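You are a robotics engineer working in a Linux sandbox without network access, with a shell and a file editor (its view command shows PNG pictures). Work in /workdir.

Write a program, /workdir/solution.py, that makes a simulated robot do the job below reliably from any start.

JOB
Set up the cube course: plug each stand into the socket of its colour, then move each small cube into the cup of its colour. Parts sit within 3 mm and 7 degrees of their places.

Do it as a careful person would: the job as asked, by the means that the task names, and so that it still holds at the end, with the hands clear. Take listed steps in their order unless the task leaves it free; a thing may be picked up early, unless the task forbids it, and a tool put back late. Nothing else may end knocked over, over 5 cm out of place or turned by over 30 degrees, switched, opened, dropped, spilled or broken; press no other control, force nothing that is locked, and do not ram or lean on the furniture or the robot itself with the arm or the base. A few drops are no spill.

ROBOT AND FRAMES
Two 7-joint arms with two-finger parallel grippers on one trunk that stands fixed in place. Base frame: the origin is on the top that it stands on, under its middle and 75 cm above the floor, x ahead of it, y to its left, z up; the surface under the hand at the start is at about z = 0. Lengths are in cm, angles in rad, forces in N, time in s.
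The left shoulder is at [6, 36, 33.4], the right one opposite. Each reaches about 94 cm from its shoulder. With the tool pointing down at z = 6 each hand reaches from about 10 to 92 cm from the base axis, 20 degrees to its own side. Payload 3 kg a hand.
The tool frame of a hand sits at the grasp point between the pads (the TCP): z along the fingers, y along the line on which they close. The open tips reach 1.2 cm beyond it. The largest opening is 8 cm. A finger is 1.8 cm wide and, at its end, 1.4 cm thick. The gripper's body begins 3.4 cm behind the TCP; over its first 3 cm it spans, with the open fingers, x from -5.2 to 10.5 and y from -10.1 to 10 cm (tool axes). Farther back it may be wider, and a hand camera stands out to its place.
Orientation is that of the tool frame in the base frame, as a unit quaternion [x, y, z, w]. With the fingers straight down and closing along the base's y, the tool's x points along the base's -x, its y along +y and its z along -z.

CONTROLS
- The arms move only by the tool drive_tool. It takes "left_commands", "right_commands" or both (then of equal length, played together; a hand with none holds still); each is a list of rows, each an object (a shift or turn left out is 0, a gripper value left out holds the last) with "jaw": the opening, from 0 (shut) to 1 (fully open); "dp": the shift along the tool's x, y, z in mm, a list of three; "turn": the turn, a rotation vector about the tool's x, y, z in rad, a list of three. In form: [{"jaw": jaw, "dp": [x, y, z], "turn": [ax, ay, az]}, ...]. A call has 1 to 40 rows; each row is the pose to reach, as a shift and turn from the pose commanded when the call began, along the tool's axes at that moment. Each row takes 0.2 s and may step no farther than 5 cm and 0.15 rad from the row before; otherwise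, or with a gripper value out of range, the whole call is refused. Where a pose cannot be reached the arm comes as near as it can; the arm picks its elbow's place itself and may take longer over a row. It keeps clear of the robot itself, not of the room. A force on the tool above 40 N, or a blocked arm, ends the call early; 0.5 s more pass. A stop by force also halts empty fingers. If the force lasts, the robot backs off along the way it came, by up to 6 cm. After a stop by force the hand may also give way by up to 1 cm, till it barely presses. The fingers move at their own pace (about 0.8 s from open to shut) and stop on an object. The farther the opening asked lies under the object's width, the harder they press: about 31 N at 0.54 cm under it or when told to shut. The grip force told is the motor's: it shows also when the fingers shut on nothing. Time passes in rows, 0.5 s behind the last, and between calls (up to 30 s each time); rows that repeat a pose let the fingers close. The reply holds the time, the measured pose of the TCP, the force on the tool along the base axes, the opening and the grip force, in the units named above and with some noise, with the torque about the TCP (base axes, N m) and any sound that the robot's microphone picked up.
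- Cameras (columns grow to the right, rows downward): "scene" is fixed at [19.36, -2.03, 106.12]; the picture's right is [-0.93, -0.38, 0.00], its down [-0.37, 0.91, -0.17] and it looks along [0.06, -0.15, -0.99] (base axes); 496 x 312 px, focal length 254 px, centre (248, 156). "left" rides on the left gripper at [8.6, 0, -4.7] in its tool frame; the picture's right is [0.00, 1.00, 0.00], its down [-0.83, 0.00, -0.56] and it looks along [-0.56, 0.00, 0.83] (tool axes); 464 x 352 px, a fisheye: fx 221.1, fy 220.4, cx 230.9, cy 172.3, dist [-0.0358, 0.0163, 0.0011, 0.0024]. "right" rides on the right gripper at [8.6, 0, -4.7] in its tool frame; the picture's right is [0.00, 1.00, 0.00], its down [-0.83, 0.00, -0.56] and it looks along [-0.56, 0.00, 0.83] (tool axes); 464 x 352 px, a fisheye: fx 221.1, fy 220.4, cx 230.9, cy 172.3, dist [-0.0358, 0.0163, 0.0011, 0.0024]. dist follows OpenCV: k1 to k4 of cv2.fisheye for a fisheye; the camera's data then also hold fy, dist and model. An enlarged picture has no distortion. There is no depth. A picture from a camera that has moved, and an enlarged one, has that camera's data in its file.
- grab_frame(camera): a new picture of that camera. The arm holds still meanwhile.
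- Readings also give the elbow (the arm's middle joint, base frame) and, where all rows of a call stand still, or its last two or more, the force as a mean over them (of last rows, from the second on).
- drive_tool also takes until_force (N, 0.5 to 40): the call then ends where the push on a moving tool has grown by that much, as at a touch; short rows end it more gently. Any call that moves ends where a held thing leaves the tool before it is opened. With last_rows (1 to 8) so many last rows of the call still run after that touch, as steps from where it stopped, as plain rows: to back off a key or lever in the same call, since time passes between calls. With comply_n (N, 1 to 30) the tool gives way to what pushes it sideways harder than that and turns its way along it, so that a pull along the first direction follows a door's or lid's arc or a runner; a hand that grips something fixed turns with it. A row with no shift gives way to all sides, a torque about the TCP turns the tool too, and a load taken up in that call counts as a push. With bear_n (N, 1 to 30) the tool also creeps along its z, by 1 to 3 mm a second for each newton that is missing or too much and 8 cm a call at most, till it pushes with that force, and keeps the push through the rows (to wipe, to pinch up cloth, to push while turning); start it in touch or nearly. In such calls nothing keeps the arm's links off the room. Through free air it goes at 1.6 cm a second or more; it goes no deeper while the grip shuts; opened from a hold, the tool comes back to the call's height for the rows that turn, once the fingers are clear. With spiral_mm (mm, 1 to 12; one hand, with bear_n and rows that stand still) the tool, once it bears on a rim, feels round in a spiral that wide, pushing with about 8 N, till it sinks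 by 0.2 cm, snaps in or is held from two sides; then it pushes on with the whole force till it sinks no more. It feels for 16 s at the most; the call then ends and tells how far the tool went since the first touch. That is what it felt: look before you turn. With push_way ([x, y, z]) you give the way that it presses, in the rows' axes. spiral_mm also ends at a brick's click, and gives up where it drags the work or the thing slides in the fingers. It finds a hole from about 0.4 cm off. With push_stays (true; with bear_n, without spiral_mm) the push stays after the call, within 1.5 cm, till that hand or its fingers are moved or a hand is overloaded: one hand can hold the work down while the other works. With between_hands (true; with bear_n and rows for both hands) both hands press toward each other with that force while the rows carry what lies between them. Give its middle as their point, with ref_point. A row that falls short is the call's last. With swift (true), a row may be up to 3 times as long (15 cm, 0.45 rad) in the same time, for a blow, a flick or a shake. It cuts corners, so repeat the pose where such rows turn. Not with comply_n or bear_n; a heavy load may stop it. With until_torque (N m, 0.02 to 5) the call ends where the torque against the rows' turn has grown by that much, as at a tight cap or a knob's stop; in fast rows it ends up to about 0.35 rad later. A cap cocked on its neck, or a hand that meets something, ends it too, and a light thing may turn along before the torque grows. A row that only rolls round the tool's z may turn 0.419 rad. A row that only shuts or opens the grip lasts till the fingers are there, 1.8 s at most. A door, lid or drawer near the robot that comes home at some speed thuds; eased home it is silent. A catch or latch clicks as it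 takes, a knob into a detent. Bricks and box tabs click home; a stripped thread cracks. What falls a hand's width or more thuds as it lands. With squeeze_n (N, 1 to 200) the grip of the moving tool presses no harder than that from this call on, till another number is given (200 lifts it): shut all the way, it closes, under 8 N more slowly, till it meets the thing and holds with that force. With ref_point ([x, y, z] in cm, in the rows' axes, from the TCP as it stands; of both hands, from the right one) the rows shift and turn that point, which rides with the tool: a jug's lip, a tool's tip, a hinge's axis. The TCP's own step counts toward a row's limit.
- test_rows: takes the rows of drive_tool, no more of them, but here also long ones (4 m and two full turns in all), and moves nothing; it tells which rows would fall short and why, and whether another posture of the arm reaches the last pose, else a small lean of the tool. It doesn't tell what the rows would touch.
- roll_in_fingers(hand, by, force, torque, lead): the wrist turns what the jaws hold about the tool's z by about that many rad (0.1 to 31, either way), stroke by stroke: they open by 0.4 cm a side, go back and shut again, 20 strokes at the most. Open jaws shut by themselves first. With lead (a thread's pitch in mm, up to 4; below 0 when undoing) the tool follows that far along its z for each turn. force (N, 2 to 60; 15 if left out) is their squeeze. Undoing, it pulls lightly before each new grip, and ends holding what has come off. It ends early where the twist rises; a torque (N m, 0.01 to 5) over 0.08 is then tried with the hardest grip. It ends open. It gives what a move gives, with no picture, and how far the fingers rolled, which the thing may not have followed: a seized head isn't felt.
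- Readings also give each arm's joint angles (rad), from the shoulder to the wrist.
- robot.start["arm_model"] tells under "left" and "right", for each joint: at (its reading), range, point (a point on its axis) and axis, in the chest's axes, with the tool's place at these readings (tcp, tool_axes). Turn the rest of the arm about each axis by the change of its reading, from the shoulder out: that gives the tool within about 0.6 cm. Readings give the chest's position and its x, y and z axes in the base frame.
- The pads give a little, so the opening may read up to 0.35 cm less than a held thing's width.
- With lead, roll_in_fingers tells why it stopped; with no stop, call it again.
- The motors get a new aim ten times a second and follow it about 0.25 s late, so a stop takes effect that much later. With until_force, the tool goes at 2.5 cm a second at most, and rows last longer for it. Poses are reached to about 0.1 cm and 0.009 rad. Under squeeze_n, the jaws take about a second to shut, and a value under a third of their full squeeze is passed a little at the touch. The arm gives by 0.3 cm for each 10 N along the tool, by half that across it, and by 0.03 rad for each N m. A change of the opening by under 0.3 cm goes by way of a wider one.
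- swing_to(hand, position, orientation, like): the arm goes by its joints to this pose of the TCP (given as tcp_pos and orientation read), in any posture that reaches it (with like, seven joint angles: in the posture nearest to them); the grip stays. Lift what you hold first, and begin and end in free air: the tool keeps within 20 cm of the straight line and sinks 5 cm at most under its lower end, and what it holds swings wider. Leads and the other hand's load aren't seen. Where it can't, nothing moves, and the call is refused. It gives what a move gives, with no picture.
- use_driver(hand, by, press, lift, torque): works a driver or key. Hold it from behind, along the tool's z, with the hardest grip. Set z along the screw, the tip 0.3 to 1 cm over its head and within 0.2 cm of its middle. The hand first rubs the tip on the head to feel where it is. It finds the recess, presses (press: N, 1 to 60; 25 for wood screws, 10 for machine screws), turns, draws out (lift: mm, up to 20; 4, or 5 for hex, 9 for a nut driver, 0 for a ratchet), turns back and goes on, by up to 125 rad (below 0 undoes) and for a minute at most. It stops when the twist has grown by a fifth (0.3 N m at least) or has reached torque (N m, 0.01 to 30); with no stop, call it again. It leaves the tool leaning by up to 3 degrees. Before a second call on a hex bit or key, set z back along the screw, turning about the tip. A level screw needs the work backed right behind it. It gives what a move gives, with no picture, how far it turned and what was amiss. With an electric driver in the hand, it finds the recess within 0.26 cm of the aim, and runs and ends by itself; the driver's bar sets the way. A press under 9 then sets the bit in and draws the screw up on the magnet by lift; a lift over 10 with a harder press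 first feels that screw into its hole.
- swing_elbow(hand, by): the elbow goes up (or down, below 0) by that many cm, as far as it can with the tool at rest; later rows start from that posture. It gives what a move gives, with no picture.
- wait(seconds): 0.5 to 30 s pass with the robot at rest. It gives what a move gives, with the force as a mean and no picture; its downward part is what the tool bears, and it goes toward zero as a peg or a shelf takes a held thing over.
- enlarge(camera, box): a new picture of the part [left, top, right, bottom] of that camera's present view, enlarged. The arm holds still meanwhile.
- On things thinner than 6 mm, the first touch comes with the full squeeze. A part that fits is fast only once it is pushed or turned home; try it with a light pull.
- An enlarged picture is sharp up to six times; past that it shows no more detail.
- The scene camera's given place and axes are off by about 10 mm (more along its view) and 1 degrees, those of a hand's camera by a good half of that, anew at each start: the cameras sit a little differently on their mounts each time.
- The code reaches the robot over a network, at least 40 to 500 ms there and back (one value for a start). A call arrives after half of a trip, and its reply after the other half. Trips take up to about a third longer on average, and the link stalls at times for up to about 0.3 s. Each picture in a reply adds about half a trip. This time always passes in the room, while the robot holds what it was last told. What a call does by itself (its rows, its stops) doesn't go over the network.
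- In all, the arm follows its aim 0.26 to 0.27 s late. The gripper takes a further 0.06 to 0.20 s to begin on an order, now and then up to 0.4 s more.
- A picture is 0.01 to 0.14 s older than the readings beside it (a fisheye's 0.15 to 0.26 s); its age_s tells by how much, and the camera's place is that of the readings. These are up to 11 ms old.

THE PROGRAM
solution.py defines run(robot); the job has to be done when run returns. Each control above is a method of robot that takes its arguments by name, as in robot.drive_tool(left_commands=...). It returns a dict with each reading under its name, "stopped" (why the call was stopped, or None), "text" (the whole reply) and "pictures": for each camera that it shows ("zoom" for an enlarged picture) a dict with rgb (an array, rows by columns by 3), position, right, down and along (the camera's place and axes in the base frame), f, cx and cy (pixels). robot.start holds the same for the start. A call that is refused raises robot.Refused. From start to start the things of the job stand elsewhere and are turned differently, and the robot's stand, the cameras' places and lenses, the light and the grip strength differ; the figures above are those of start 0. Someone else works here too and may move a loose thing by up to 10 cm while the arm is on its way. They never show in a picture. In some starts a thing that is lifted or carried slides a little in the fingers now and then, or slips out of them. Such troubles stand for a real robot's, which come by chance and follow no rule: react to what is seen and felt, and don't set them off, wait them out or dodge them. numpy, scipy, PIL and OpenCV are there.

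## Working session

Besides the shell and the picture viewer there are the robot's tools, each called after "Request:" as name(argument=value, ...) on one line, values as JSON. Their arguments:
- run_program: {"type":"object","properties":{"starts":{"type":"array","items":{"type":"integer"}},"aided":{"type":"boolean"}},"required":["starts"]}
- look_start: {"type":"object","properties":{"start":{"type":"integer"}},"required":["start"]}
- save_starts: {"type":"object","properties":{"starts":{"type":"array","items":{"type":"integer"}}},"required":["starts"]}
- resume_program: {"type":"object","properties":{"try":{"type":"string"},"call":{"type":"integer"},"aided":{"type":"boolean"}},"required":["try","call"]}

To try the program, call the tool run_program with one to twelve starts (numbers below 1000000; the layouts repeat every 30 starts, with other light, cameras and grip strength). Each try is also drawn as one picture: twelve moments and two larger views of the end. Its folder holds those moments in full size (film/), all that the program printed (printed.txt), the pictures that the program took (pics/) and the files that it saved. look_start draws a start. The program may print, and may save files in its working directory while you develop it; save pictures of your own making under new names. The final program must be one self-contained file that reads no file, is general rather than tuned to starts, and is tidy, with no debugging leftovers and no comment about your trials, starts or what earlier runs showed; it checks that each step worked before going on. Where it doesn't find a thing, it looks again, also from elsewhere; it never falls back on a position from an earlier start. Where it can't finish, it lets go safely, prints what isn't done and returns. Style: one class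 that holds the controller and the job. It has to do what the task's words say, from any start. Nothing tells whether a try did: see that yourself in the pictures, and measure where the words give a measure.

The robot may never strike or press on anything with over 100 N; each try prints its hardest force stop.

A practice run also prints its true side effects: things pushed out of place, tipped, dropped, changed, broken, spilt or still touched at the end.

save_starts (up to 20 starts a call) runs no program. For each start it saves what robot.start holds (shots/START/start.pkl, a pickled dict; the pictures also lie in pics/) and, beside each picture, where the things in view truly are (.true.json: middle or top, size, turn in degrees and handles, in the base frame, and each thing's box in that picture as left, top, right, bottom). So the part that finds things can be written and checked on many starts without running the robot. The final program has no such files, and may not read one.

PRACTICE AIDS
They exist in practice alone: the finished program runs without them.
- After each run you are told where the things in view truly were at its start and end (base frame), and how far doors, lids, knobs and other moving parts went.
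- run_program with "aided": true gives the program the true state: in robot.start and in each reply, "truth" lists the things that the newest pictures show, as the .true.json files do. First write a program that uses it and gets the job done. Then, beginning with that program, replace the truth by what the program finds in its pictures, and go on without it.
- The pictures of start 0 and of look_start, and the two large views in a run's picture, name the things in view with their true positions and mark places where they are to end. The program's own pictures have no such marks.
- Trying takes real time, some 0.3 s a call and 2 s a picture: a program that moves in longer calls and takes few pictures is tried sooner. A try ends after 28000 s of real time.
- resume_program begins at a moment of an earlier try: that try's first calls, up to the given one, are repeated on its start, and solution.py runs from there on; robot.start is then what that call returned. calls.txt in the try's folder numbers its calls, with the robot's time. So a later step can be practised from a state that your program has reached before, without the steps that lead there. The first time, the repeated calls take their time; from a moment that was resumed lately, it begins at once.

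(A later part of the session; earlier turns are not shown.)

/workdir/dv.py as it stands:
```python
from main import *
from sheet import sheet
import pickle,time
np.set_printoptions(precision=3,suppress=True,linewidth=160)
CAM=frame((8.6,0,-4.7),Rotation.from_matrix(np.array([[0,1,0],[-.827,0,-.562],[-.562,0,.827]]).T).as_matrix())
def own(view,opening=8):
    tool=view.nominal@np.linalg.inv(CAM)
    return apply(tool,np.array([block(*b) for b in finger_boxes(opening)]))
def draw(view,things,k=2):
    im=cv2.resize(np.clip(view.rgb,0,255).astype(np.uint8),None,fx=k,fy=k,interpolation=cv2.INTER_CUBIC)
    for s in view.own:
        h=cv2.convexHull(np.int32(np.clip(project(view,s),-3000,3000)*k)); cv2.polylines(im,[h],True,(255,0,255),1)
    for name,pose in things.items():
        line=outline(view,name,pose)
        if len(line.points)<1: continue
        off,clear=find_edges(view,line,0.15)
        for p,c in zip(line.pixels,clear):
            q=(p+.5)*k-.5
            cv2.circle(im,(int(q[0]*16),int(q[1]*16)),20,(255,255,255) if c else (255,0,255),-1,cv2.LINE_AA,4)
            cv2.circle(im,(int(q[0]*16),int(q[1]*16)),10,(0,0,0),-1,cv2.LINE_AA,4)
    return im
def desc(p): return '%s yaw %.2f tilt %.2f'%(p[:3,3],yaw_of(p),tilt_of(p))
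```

```bash
cd /workdir && cat vv.py | head -30; grep -n -A12 -m1 ">search bc" runs/018_start100/log.txt | cut -c1-150; grep "locate bc" runs/018_start100/log.txt | sed -n 9,11p; OMP_NUM_THREADS=1 python vv.py 018_start100 5:b 6:b 12:b 18:b
```

```text
from dv import *
import sys,glob
def load(run):
    return pickle.load(open(glob.glob(f'/workdir/runs/*{run}')[-1]+'/views.pkl','rb'))
def mk(d,which='after'):
    pic={**d['pic'],'rgb':cv2.imdecode(d['pic']['rgb'],1)}
    v=make_view(pic,d['nominal'],np.linalg.inv(d['nominal'])@d['pose']); v.own=d['own']; v.things=dict(d[which]); v.held=d['held']; return v
if __name__=='__main__':
    V=load(sys.argv[1]); ims=[]
    for a in sys.argv[2:]:
        i,*c=a.split(':'); v=mk(V[int(i)]); im=draw(v,v.things); cv2.putText(im,i,(5,40),0,1.4,(255,0,255),3); ims.append(im)
        for k in c: ims.append(np.dstack([np.uint8(255*v.maps[...,[x[0] for x in COLOURS].index(k)])]*3))
    n=len(ims); sheet(ims,'v/s.png',min(n,3) if n!=4 else 2,640 if n<=6 else 500)
41:>search bc
42- #42 drive t72  [ 29.7  -55.2   28.44] y8.3 t9.8 F [0.7, 0.4, -0.1] w 8.0 j3 -0.20  
43- #43 LOOK view12 f253
44- locate bc [6, 10, 11, 12] ev 0.26 [42.59 19.51  4.08] y59.8 t0.2 0.3s
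45- #45 drive t79  [ 64.63 -26.56  28.5 ] y55.8 t10.2 F [-0.3, 0.0, 0.2] w 8.0 j3 0.13  
46- #46 LOOK view13 f253
47- locate bc [10, 11, 12, 13] ev 0.00 None 0.2s
48- #48 drive t83  [ 42.87 -22.86  28.4 ] y24.7 t9.8 F [-0.1, 0.6, -0.4] w 8.0 j3 0.19  
49- #49 LOOK view14 f253
50- locate bc [11, 12, 13, 14] ev 0.00 None 0.1s
51- #51 drive t87  [ 52.98 -47.63  28.63] y-8.9 t10.1 F [-1.5, 0.4, 0.0] w 8.0 j3 -0.09  
52- #52 LOOK view15 f255
53- locate bc [12, 13, 14, 15] ev 0.00 None 0.2s
 locate bc [16, 17, 18, 19] ev 0.12 [42.48 19.91  4.13] y61.9 t0.1 0.9s
 locate bc [17, 18, 19, 20] ev 0.48 [42.53 19.39  4.51] y59.0 t0.5 1.7s
 locate bc [34, 35, 39, 40] ev 0.25 [42.56 19.44  4.07] y59.8 t0.2 0.4s
```

View /workdir/v/s.png

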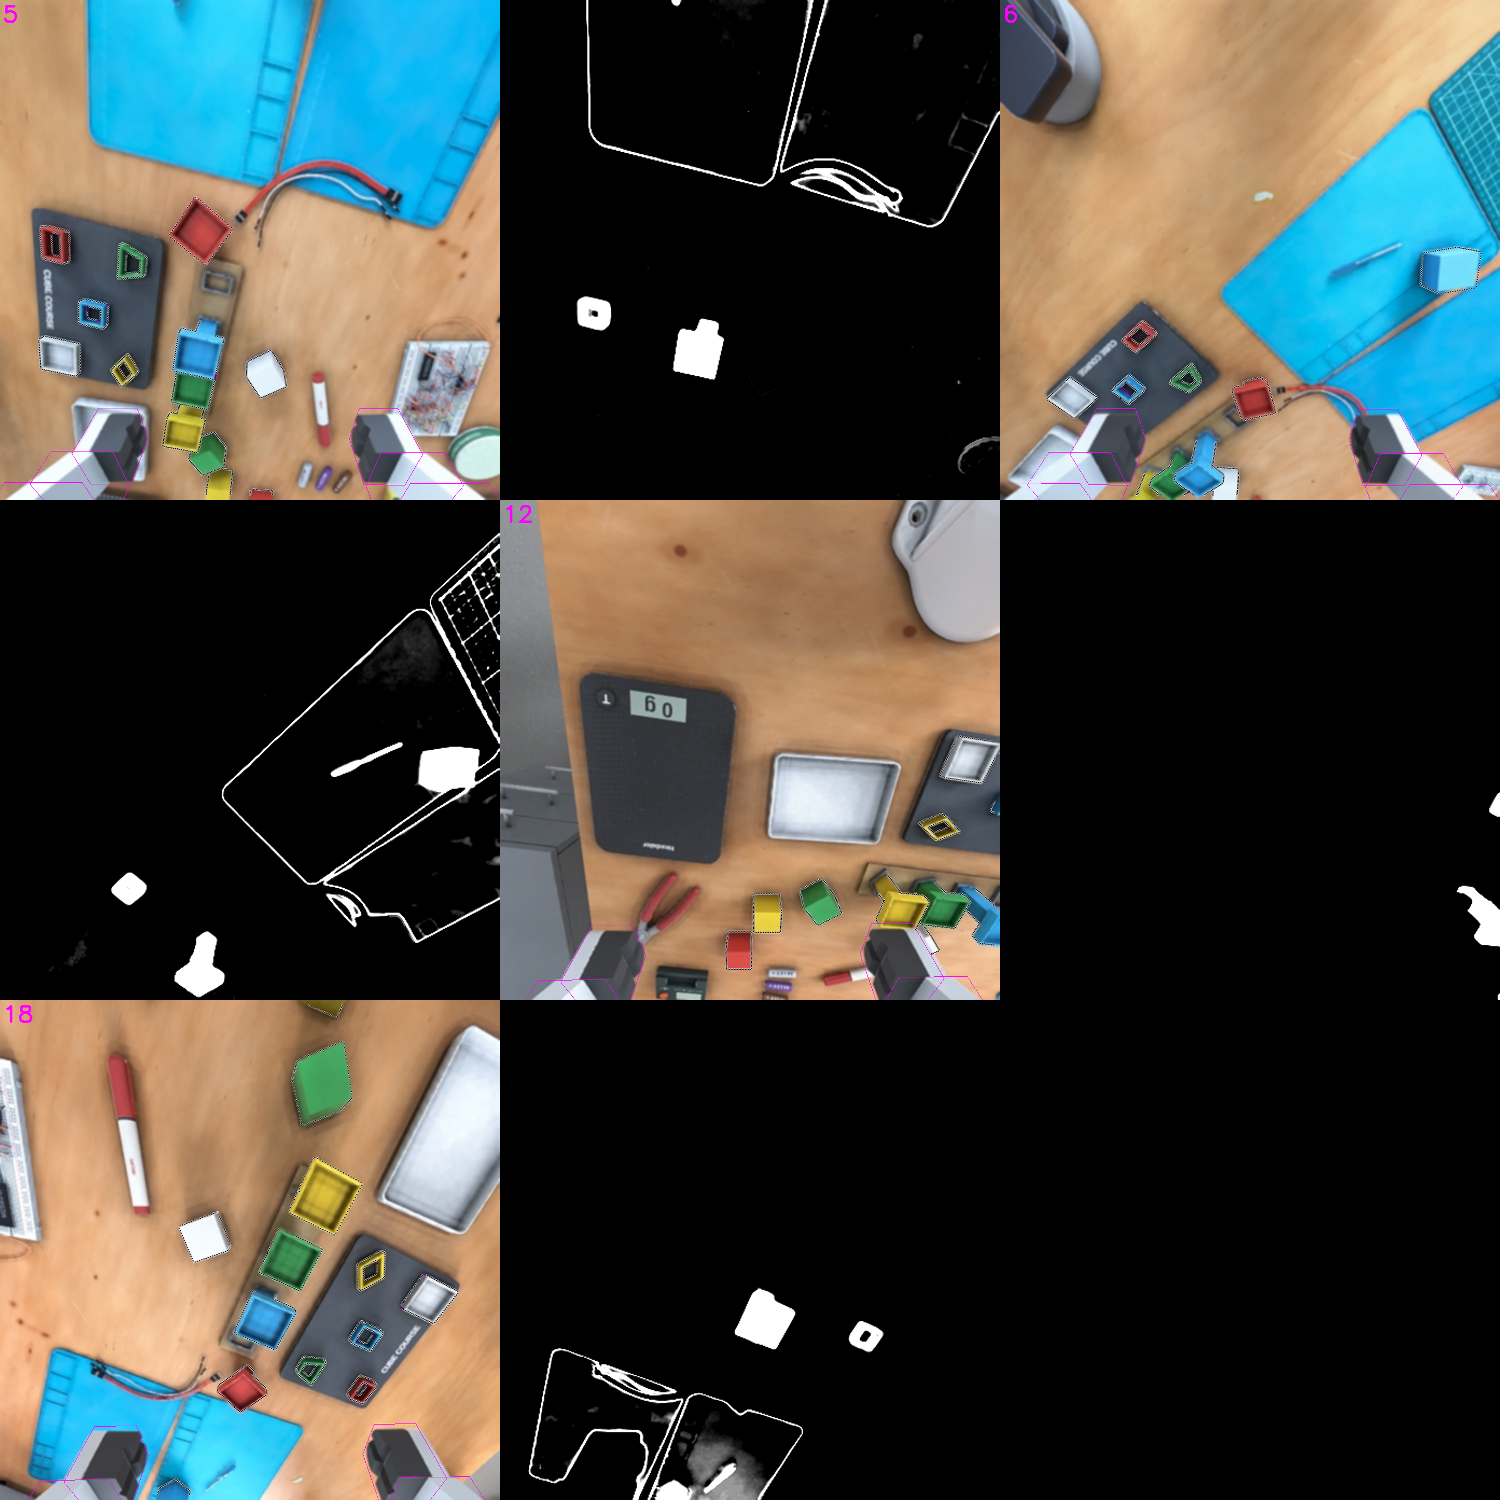

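```bash
cd /workdir && sed -n 219,240p runs/018_start105/log.txt | cut -c1-200
```

```text
   #168 drive t313 {'until_force': 5} [ 54.69 -11.78   8.11] y90.1 t70.2 F [0.1, 0.1, -0.5] w 4.73 j3 -0.11  
   #169 drive t314 {'until_force': 3} [ 54.71 -11.74   7.89] y90.1 t70.2 F [0.0, -0.4, 0.5] w 4.73 j3 -0.11 STOP stopped in row 1 (right hand): the force on the tool changed by as much as was asked; t
  >release [ 54.75 -12.75   8.36] y-89.9 t0.0
   #170 drive t316  [ 54.71 -11.75   7.88] y90.1 t70.2 F [-0.2, 0.9, 0.9] w 5.99 j3 -0.11  
   #171 drive t318  [ 54.65 -11.9   13.8 ] y90.1 t70.1 F [-0.4, 0.9, -0.5] w 5.99 j3 -0.12  
   #172 LOOK view36 f319
   track bs  [ 54.73 -12.76   8.43] y-90.0 t0.3 moved [-0.02 -0.01  0.05] 0.3 score 0.99/1.00 
>move bs
 >choose <generator object cheapest at 
  #173 drive t321  [ 54.66 -11.94  24.06] y90.1 t70.1 F [-0.6, 0.0, -0.7] w 5.99 j3 -0.12  
  #174 swing t324  [ 33.91 -83.56  36.69] y-1.0 t4.7 F [0.0, 0.4, 0.6] w 5.99 j3 -1.34  
  #175 swing t326  [41.59 -4.53 31.39] y-77.3 t5.2 F [0.0, 0.4, -0.7] w 7.99 j3 0.04  
 <choose plan(left c1.5 drop0.00 grip[-0.    0.   -0.35] pick [ 54.73 -12.76   8.08] y-90.0 t0.3 place [ 29.01 -17.48   9.3 ] y-89.9 t0.0)
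 >pick plan(left c1.5 drop0.00 grip[-0.    0.   -0.35] pick [ 54.73 -12.76   8.08] y-90.0 t0.3 place [ 29.01 -17.48   9.3 ] y-89.9 t0.0)
  #177 drive t330  [ 54.59 -12.8   14.08] y-90.0 t0.7 F [-1.6, 0.6, -0.1] w 5.99 j3 0.01  
  #178 LOOK view37 f307
  >forget bs
  track bs LOST [ 54.39 -13.26   8.43] y-89.6 t0.3 moved [-0.34 -0.5   0.  ] 0.4 score 0.00/1.00 
  locate bs [37] ev 0.38 [ 51.96 -17.5    2.59] y113.9 t79.0 0.4s
 <pick False
>move bs
 >choose <generator object cheapest at 
```

```bash
cd /workdir && sed -n '124p;135p;215p' runs/018_start105/log.txt | cut -c1-100; OMP_NUM_THREADS=1 python vv.py 018_start105 27:b 35:b
```

```text
  #108 LOOK view27 f255
  #115 LOOK view28 f258
  #166 LOOK view35 f258
```

View /workdir/v/s.png

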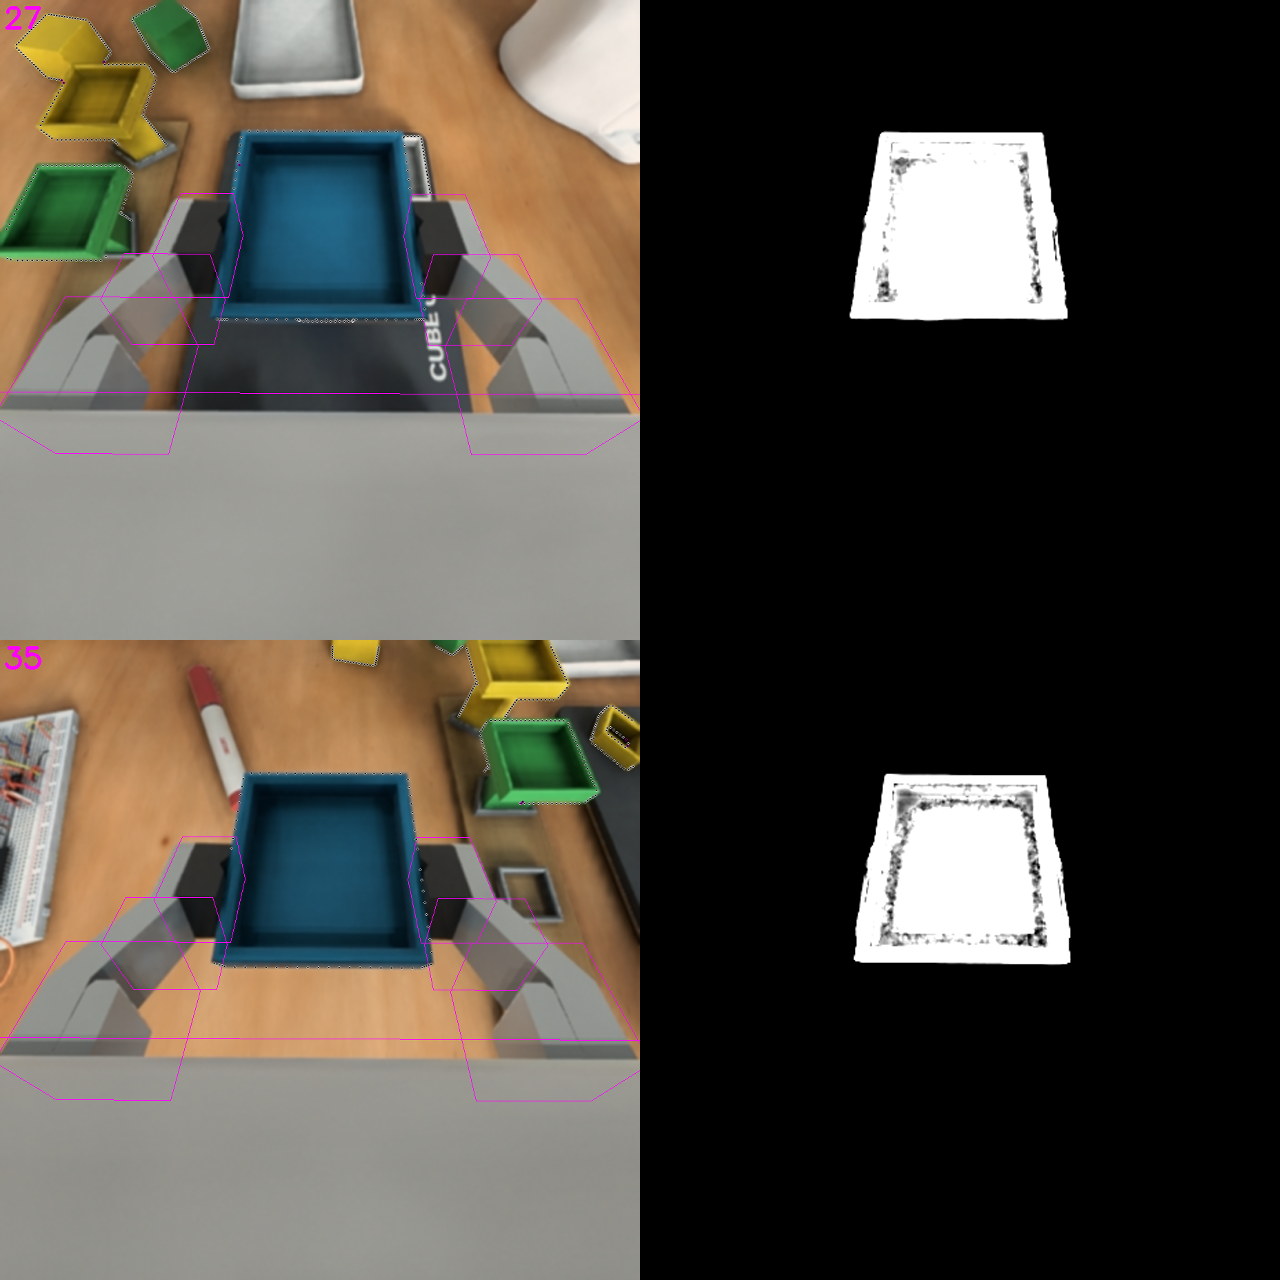

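```bash
cd /workdir && ls && cat build.sh && wc -l p1_geo.py p2_vis.py p3_job.py
```

```text
B.pkl
D.pkl
X.pkl
base.py
build.sh
c1.py
c2.py
common.py
dbg.py
dv.py
e1.py
e2.py
e3.py
e4.py
e5.py
e6.py
e7.py
faces.pkl
fit0.py
h1.py
h2.py
h3.py
lab.py
lg.sh
m1.py
m1b.py
m2.py
m2b.py
main.py
main_v1.py
main_v2.py
main_v3.py
mont.py
p1_geo.py
p2_vis.py
p3_job.py
pics
plates.json
runs
s1.py
s2.py
setup_test.py
sheet.py
shots
solution.py
start0
t1.py
t10.py
t11.py
t12.py
t13.py
t2.py
t3.py
t4.py
t5.py
t6.py
t7.py
t8.py
t9.py
tr.py
v
vv.py
#!/bin/sh
# usage: build.sh [dbg]
cd /workdir
{ cat p1_geo.py; echo; echo; cat p2_vis.py; if [ -f p3_job.py ]; then echo; echo; cat p3_job.py; fi; } > main.py
if [ "$1" = dbg ]; then cat main.py dbg.py > solution.py; elif [ "$1" = final ]; then cp main.py solution.py; fi
  432 p1_geo.py
  361 p2_vis.py
  628 p3_job.py
 1421 total
```

```bash
cd /workdir && cat p1_geo.py
```

```text
"""Sets up the cube course: the stands go into their sockets, then the cubes into their cups.

Things are found by fitting their known shapes to the colour outlines in the hand cameras'
pictures; each camera is first calibrated on the course plate. One arm works at a time while the
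other is parked. Lengths are in cm, poses are 4 x 4 matrices in the base frame.
"""
import heapq
import itertools
from types import SimpleNamespace as Record

import cv2
import numpy as np
from scipy.ndimage import gaussian_filter1d
from scipy.spatial.transform import Rotation

# ---------------------------------------------------------------------------------- the parts

COLOURS = ("red", "green", "yellow", "blue", "white")
STANDS = [(colour, "stand") for colour in ("blue", "yellow", "green", "red")]
CUBES = [(colour, "cube") for colour in ("white", "red", "green", "yellow", "blue")]
PLATE = ("course", "plate")

CUBE, CUP, CUP_HEIGHT, CUP_DEPTH = 4.0, 4.7, 1.4, 1.0
PLATE_SIZE, PLATE_TOP, SOCKET_TOP, WHITE_CUP_TOP = (15.0, 22.0), 1.2, 2.6, 2.4
HOLDER_TOP, SOCKET_PLAY, SOCKET_WALL, CHAMFER, BEVEL = 1.5, 0.04, 0.34, 0.14, 0.04
PLACES = {"blue": (0.0, 0.0), "red": (-4.4, 7.6), "green": (4.4, 7.6),
          "yellow": (4.4, -7.6), "white": (-4.4, -7.6)}
PEGS = {"red": [(-0.8, -1.4), (0.8, -1.4), (0.8, 1.4), (-0.8, 1.4)],
        "green": [(-1.0, -1.5), (1.0, -0.8), (1.0, 0.8), (-1.0, 1.5)],
        "yellow": [(0.0, -1.8), (1.2, 0.0), (0.0, 1.8), (-1.2, 0.0)],
        "blue": [(-1.1, -1.1), (1.1, -1.1), (1.1, 1.1), (-1.1, 1.1)]}
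STAND_HEIGHT = {"red": 4.8, "green": 6.0, "yellow": 7.2, "blue": 8.4}
PEG_PERIOD = {"red": 180, "green": 360, "yellow": 180, "blue": 90}

# ---------------------------------------------------------------------------------- the robot

DOWN = np.diag([-1.0, 1.0, -1.0])
MAX_OPENING, WIDE_PLAY, NARROW_PLAY, PAD_MIDDLE, HOVER = 8.0, 1.3, 0.5, 0.35, 6.0
ARMS = {
    "left": Record(shoulder=np.array([6.0, 36.0, 33.4]), side=1,
                   ready=[0.85, -0.05, 0.0, 2.2, 0.0, 0.9, -0.5],
                   parked=[0.2, -0.5, 0.0, 2.45, 0.0, 1.2, -0.5]),
    "right": Record(shoulder=np.array([6.0, -36.0, 33.4]), side=-1,
                    ready=[-0.1, -0.3, 0.0, 2.45, 0.0, 1.0, -0.7],
                    parked=[0.4, -0.3, -1.35, 2.05, -0.3, 1.1, -0.8]),
}
HAND_BODY = [((-2.1, -10.2, -6.0), (2.1, 10.2, -3.4)),
             ((-3.1, -10.2, -10.6), (3.1, 10.2, -6.0)),
             ((-5.2, -1.6, -8.0), (-2.0, 1.6, -4.1)),
             ((7.0, -1.5, -8.0), (10.7, 1.5, -4.3)),
             ((2.0, -0.8, -10.0), (7.0, 0.8, -6.0)),
             ((-6.0, -6.0, -26.0), (6.0, 6.0, -10.6))]
CLUTTER_TOP = 2.5
WORK_AREA = np.array([[8.0, -72.0], [78.0, 36.0]])

# A solid has eight corners: a ring of four below and the same ring above.
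FACES = np.array([(3, 2, 1, 0), (4, 5, 6, 7), (0, 1, 5, 4), (1, 2, 6, 5), (2, 3, 7, 6), (3, 0, 4, 7)])
EDGES = [(a, b, [f for f, face in enumerate(FACES) if a in face and b in face])
         for a, b in itertools.combinations(range(8), 2)
         if sum(a in face and b in face for face in FACES) == 2]


# ---------------------------------------------------------------------------------- geometry

def frame(position=(0, 0, 0), rotation=np.eye(3)):
    pose = np.eye(4)
    pose[:3, :3], pose[:3, 3] = rotation, position
    return pose


def turn(axis, degrees):
    return Rotation.from_euler(axis, degrees, degrees=True).as_matrix()


def spin(degrees):
    return frame(rotation=turn("z", degrees))


def rotvec(rotation):
    return Rotation.from_matrix(rotation[:3, :3]).as_rotvec()


def from_rotvec(vector):
    return Rotation.from_rotvec(vector).as_matrix()


def apply(pose, points):
    return points @ pose[:3, :3].T + pose[:3, 3]


def raised(pose, height):
    return frame((0, 0, height)) @ pose


def unit(vectors):
    return vectors / (np.linalg.norm(vectors, axis=-1, keepdims=True) + 1e-12)


def wrap(degrees):
    return (degrees + 180) % 360 - 180


def ramp(values, zero, one):
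    return np.clip((values - zero) / (one - zero), 0, 1)


def gap(a, b):
    """Distance and angle (degrees) between two poses."""
    return (np.linalg.norm(a[:3, 3] - b[:3, 3]),
            np.degrees(np.linalg.norm(rotvec(a[:3, :3].T @ b[:3, :3]))))


def is_near(a, b, distance, angle):
    return bool(np.less(gap(a, b), (distance, angle)).all())


def yaw_of(rotation):
    """The part of a rotation that is about the vertical, in degrees."""
    return np.degrees(np.arctan2(rotation[1, 0] - rotation[0, 1], rotation[0, 0] + rotation[1, 1]))


def tilt_of(pose):
    return np.degrees(np.arccos(np.clip(pose[2, 2], -1, 1)))


def lean_of(tool):
    return 180 - tilt_of(tool)


def levelled(pose, noise=2.5):
    """Drops a tilt so small that it is only noise."""
    return frame(pose[:3, 3], turn("z", yaw_of(pose))) if tilt_of(pose) < noise else pose


def square(side):
    return np.array([(-1, -1), (1, -1), (1, 1), (-1, 1)]) * np.asarray(side) / 2


def grown(outline, margin):
    sides = np.roll(outline, -1, 0) - outline
    normals = unit(np.c_[sides[:, 1], -sides[:, 0]])
    before = np.roll(normals, 1, 0)
    return outline + margin * (normals + before) / (1 + (normals * before).sum(1))[:, None]


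def prism(outline, bottom, top):
    return np.r_[np.c_[outline, np.ones(4) * bottom], np.c_[outline, np.ones(4) * top]]


def block(low, high):
    low, high = np.asarray(low), np.asarray(high)
    return prism(square(high[:2] - low[:2]) + (low[:2] + high[:2]) / 2, low[2], high[2])


def face_planes(solids):
    """Outward normals and offsets of the six faces of each solid."""
    quads = solids[:, FACES]
    normals = unit(np.cross(quads[:, :, 2] - quads[:, :, 0], quads[:, :, 3] - quads[:, :, 1]))
    return normals, (normals * quads.mean(2)).sum(-1)


def ray_depths(solids, origin, rays):
    """For each ray and solid, the multiple of the ray at which it enters (inf if it misses)."""
    normals, offsets = face_planes(solids)
    slope = np.einsum("sfk,rk->rsf", normals, rays)
    reach = (offsets - normals @ origin) / np.where(abs(slope) < 1e-9, 1e-9, slope)
    enter = np.where(slope < 0, reach, -np.inf).max(2)
    leave = np.where(slope >= 0, reach, np.inf).min(2)
    return np.where((enter < leave) & (leave > 0), enter, np.inf)


def surface_points(solid, step):
    points = []
    for a, b, c, d in solid[FACES]:
        u = np.linspace(0, 1, int(np.linalg.norm(b - a) / step) + 2)[:, None, None]
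        v = np.linspace(0, 1, int(np.linalg.norm(d - a) / step) + 2)[None, :, None]
        points.append(((a + u * (b - a)) * (1 - v) + (d + u * (c - d)) * v).reshape(-1, 3))
    return np.concatenate(points)


def make_shape(parts, uncoloured=()):
    """Prepares (colour, solid) parts for outline fitting and for clearance checks."""
    solids = np.array([solid for _, solid in parts])
    points, tangents, owners, faces = [], [], [], []
    for (index, solid), (a, b, adjacent) in itertools.product(enumerate(solids), EDGES):
        side = solid[b] - solid[a]
        length = np.linalg.norm(side)
        for along in np.linspace(0.2, length - 0.2, int(length / 0.25)) if length > 0.8 else ():
            points.append(solid[a] + side * along / length)
            tangents.append(side / length)
            owners.append(index)
            faces.append(adjacent)
    skins = [surface_points(solid, 1.2) for solid in solids]
    return Record(solids=solids, colours=np.array([COLOURS.index(c) for c, _ in parts]),
                  points=np.array(points), tangents=np.array(tangents),
                  owners=np.array(owners), faces=np.array(faces),
                  core=np.concatenate([0.75 * s + 0.25 * s.mean(0) for s in skins]),
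                  cloud=np.concatenate([surface_points(s, 0.7) for s in [*solids, *uncoloured]]))


def plate_shape():
    """Origin: under the middle of the plate."""
    parts = [("white", prism(square(CUP) + PLACES["white"], PLATE_TOP + BEVEL, WHITE_CUP_TOP - 2 * BEVEL))]
    for colour, peg in PEGS.items():
        hole = grown(np.array(peg), SOCKET_PLAY) + PLACES[colour]
        rim = grown(hole, SOCKET_WALL)
        tops = np.repeat([SOCKET_TOP - BEVEL, SOCKET_TOP - BEVEL - CHAMFER], 2)
        for i in range(4):
            wall = [rim[i - 1], rim[i], hole[i], hole[i - 1]]
            parts.append((colour, prism(wall, PLATE_TOP + BEVEL, tops)))
    return make_shape(parts, [prism(square(PLATE_SIZE), PLATE_TOP - 0.1, PLATE_TOP)])


def stand_shape(colour):
    """Origin: the middle of the cup's rim, with the peg along -z."""
    return make_shape([(colour, prism(square(CUP + BEVEL / 2), BEVEL - CUP_HEIGHT, -BEVEL)),
                       (colour, prism(PEGS[colour], BEVEL - STAND_HEIGHT[colour], BEVEL - CUP_HEIGHT))])


def cube_shape(colour):
    """Origin: the middle of the top face."""
    return make_shape([(colour, prism(square(CUBE - BEVEL / 2), BEVEL / 4 - CUBE, -BEVEL / 4))])


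SHAPES = {PLATE: plate_shape(), **{name: stand_shape(name[0]) for name in STANDS},
          **{name: cube_shape(name[0]) for name in CUBES}}


def width_of(name):
    return CUBE if name in CUBES else CUP


def height_of(name):
    return CUBE if name in CUBES else STAND_HEIGHT[name[0]]


def middle_of(name, pose):
    return apply(pose, np.array([0, 0, -height_of(name) / 2]))


def base_of(name):
    """The thing that has the socket or the cup for this one."""
    stand = (name[0], "stand")
    return stand if name in CUBES and stand in STANDS else PLATE


def period_of(name):
    """The turn (degrees) about its axis after which a thing looks the same."""
    return 90 if name in CUBES else PEG_PERIOD[name[0]]


def foot_of(name, pose):
    return apply(pose, SHAPES[name].solids)[..., 2].min()


def is_socketed(name, pose):
    """Whether the end of a peg may be hidden in a socket of the holder."""
    return name in STANDS and tilt_of(pose) < 10 and foot_of(name, pose) > 0.1


def on_bench(name, rotation):
    """The pose with this rotation in which the thing rests at z = 0."""
    return frame((0, 0, -foot_of(name, frame(rotation=rotation))), rotation)


def resting_poses(name):
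    """The ways in which a thing can rest, each as a list over its turns about the vertical."""
    ways = [(np.eye(3), 90, 10)]
    if name in STANDS:
        ways.append((turn("y", 180), 90, 15))
        for side in range(0, min(period_of(name), 180), 90):
            peg = np.array(PEGS[name[0]]) @ turn("z", side)[0, :2]
            slope = np.arctan2(CUP / 2 - peg.max(), height_of(name) - CUP_HEIGHT)
            ways.append((turn("y", 90 - np.degrees(slope)) @ turn("z", side), 360, 15))
    return [[on_bench(name, turn("z", yaw) @ rotation) for yaw in range(0, span, step)]
            for rotation, span, step in ways]


RESTS = {name: resting_poses(name) for name in STANDS + CUBES}


def finger_boxes(opening):
    """(low, high) corners of boxes round both fingers, in the tool frame."""
    steps = [(0.9, 0.0, 1.4, -0.6, 1.2), (1.0, 0.1, 2.0, -1.6, -0.6), (1.1, 0.5, 2.65, -3.4, -1.6)]
    boxes = []
    for half, inner, outer, back, front in steps:
        boxes.append(((-half, opening / 2 + inner, back), (half, opening / 2 + outer, front)))
        boxes.append(((-half, -opening / 2 - outer, back), (half, -opening / 2 - inner, front)))
    return boxes


def load_boxes(name, grip):
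    """Boxes round the parts of a held thing, in the tool frame."""
    return [(solid.min(0), solid.max(0)) for solid in apply(grip, SHAPES[name].solids)]


def gripped_width(name, grip):
    """The width of that part of a held thing which lies between the pads."""
    solids = apply(grip, SHAPES[name].solids)
    return np.ptp(solids[np.linalg.norm(solids.mean(1), axis=1).argmin(), :, 1])


def squared_up(grip):
    """A grip after the shutting fingers have centred the thing and turned its sides to the pads."""
    axis = abs(grip[1, :3]).argmax()
    side = grip[:3, axis] * np.sign(grip[1, axis])
    return frame(grip[:3, 3] * (1, 0, 1), from_rotvec(np.cross(side, (0, 1, 0))) @ grip[:3, :3])


def box_distance(boxes, pose, points):
    """The least distance from boxes that ride on a pose to a cloud of points."""
    local = (points - pose[:3, 3]) @ pose[:3, :3]
    low, high = np.array(boxes).transpose(1, 0, 2)
    local = local[((local > low.min(0) - 3) & (local < high.max(0) + 3)).all(1), None]
    outside = np.maximum(np.maximum(low - local, local - high), 0)
    return np.sqrt((outside ** 2).sum(2).min(initial=9.0))


def lowest(boxes, pose):
    return (np.array(boxes) * pose[2, :3]).min(1).sum(1).min() + pose[2, 3]


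def column(centre, radius, top):
    angle, z = np.meshgrid(np.radians(np.arange(0, 360, 8)), np.arange(0.0, top, 1.5))
    return np.c_[centre[0] + radius * np.cos(angle.ravel()),
                 centre[1] + radius * np.sin(angle.ravel()), z.ravel()]


ROBOT_FEET = np.concatenate([column((0, 0), 6.0, 30)] + [column(arm.shoulder, radius, top)
                            for arm in ARMS.values() for radius, top in ((10.0, 13), (7.0, 30))])


def clearance(tool, opening, cloud):
    """How near the hand comes to the bench, the robot or a cloud of points on its way down to a pose."""
    fingers = finger_boxes(opening)
    room = min(lowest(fingers, tool) - 0.3, lowest(HAND_BODY, tool) - CLUTTER_TOP)
    cloud = np.concatenate([cloud, ROBOT_FEET])
    cloud = cloud[np.linalg.norm(cloud[:, :2] - tool[:2, 3], axis=1) < 30]
    for height in np.linspace(0, HOVER, 4):
        if room > 0:
            room = min(room, box_distance(HAND_BODY + fingers, raised(tool, height), cloud))
    return room


def crowding(room):
    """A cost for little clearance."""
    return 2 * ramp(room, 1.2, 0.25) ** 2 if room > 0.25 else np.inf


def wrist_of(hand, tool):
    """Roughly where the middle of the wrist lies for a pose of the tool."""
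    axis = tool[:3, 2]
    flange = tool[:3, 3] - 20.7 * axis
    inward = ARMS[hand].shoulder - flange
    return flange + 8.8 * unit(inward - axis * (inward @ axis))


def heading_of(hand, tool):
    """The tool's yaw (degrees), unwrapped so as to lie within the travel of the last joint,
    and how far that is from the middle of this travel."""
    x, y, _ = tool[:3, 3] - ARMS[hand].shoulder
    middle = np.degrees(np.arctan2(y, x)) - 45 * ARMS[hand].side
    twist = wrap(yaw_of(tool[:3, :3] @ DOWN) - middle)
    return middle + twist, twist


def strain(hand, tool):
    """A rough cost of a pose for an arm: infinite where it can't be reached."""
    stretch = np.linalg.norm(wrist_of(hand, tool) - ARMS[hand].shoulder)
    twist = abs(heading_of(hand, tool)[1])
    if not 21.5 < stretch < 71.0 or twist > 155:
        return np.inf
    return (twist / 110) ** 2 + max(stretch - 68, 0) / 3 + max(26 - stretch, 0) ** 2 / 5 + (lean_of(tool) / 15) ** 1.5


def between(hand, start, end, shares):
    """Poses on the way from start to end: round the shoulder, turning the way the wrist can follow."""
    shoulder, ends = ARMS[hand].shoulder, []
    for pose in (start, end):
        x, y, z = pose[:3, 3] - shoulder
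        yaw = heading_of(hand, pose)[0]
        ends.append(np.r_[np.hypot(x, y), np.arctan2(y, x), z, yaw, rotvec(turn("z", -yaw) @ pose[:3, :3] @ DOWN)])
    if gap(start, end)[1] < 25:
        ends[1][3] = ends[0][3] + wrap(ends[1][3] - ends[0][3])
    return [frame(shoulder + (radius * np.cos(azimuth), radius * np.sin(azimuth), z),
                  turn("z", yaw) @ from_rotvec(lean) @ DOWN)
            for radius, azimuth, z, yaw, *lean in ends[0] + np.outer(shares, ends[1] - ends[0])]


def eased(hand, start, end):
    """Poses from start to end, one for each row, that begin and end gently."""
    rough = between(hand, start, end, np.linspace(0, 1, 9))
    length, angle = 8 * np.max([gap(a, b) for a, b in zip(rough, rough[1:])], axis=0)
    count = int(np.pi / 2 * max(length / 4.0, angle / 6.5)) + 1
    return between(hand, start, end, (1 - np.cos(np.linspace(0, np.pi, count + 1)[1:])) / 2)


def grips(name, pose):
    """(cost, grip) for the ways to take a thing by two opposite sides; a grip is its pose in the tool frame.
    A stand is taken by its cup, or by its peg if it is upside down."""
    depths = {0.9: 0.0, 0.0: 1.2} if name in CUBES else {0.7: 0.0}
    shifts = (0, -0.7, 0.7, -1.35, 1.35) + (-2.0, 2.0) * (name in CUBES)
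    leans = (0, -10, 10, -20, 20, -30, 30) if tilt_of(pose) < 20 else range(-90, 91, 5)
    if tilt_of(pose) > 135:
        depths, shifts, leans = {height_of(name) - 1: 0.0}, (0,), range(130, 231, 5)
    for azimuth in range(0, 360, 90):
        if abs((pose @ spin(azimuth))[2, 1]) > 0.4:
            continue
        for lean, shift, depth in itertools.product(leans, shifts, depths):
            tool = spin(azimuth) @ frame((shift, 0, -depth), turn("y", lean) @ DOWN) @ frame((0, 0, -PAD_MIDDLE))
            if lean_of(pose @ tool) < 52:
                yield depths[depth] + shift ** 2, np.linalg.inv(tool)


def cheapest(options, extra_cost):
    """The feasible options in the order of their whole cost; extra_cost is only worked out when needed."""
    heap = [(option.cost, False, index) for index, option in enumerate(options) if option.cost < np.inf]
    heapq.heapify(heap)
    while heap and heap[0][0] < np.inf:
        cost, whole, index = heapq.heappop(heap)
        if whole:
            yield options[index]
        else:
            heapq.heappush(heap, (cost + extra_cost(options[index]), True, index))


def tool_at(model, angles, chest):
    """The tool's pose at these joint angles."""
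    pose = frame(chest)
    for axis, point, change in zip(model["axis"], model["point"], np.subtract(angles, model["at"])):
        pose = pose @ frame(point, from_rotvec(unit(np.array(axis)) * change)) @ frame(np.negative(point))
    return pose @ frame(model["tcp"], np.transpose(model["tool_axes"]))
```

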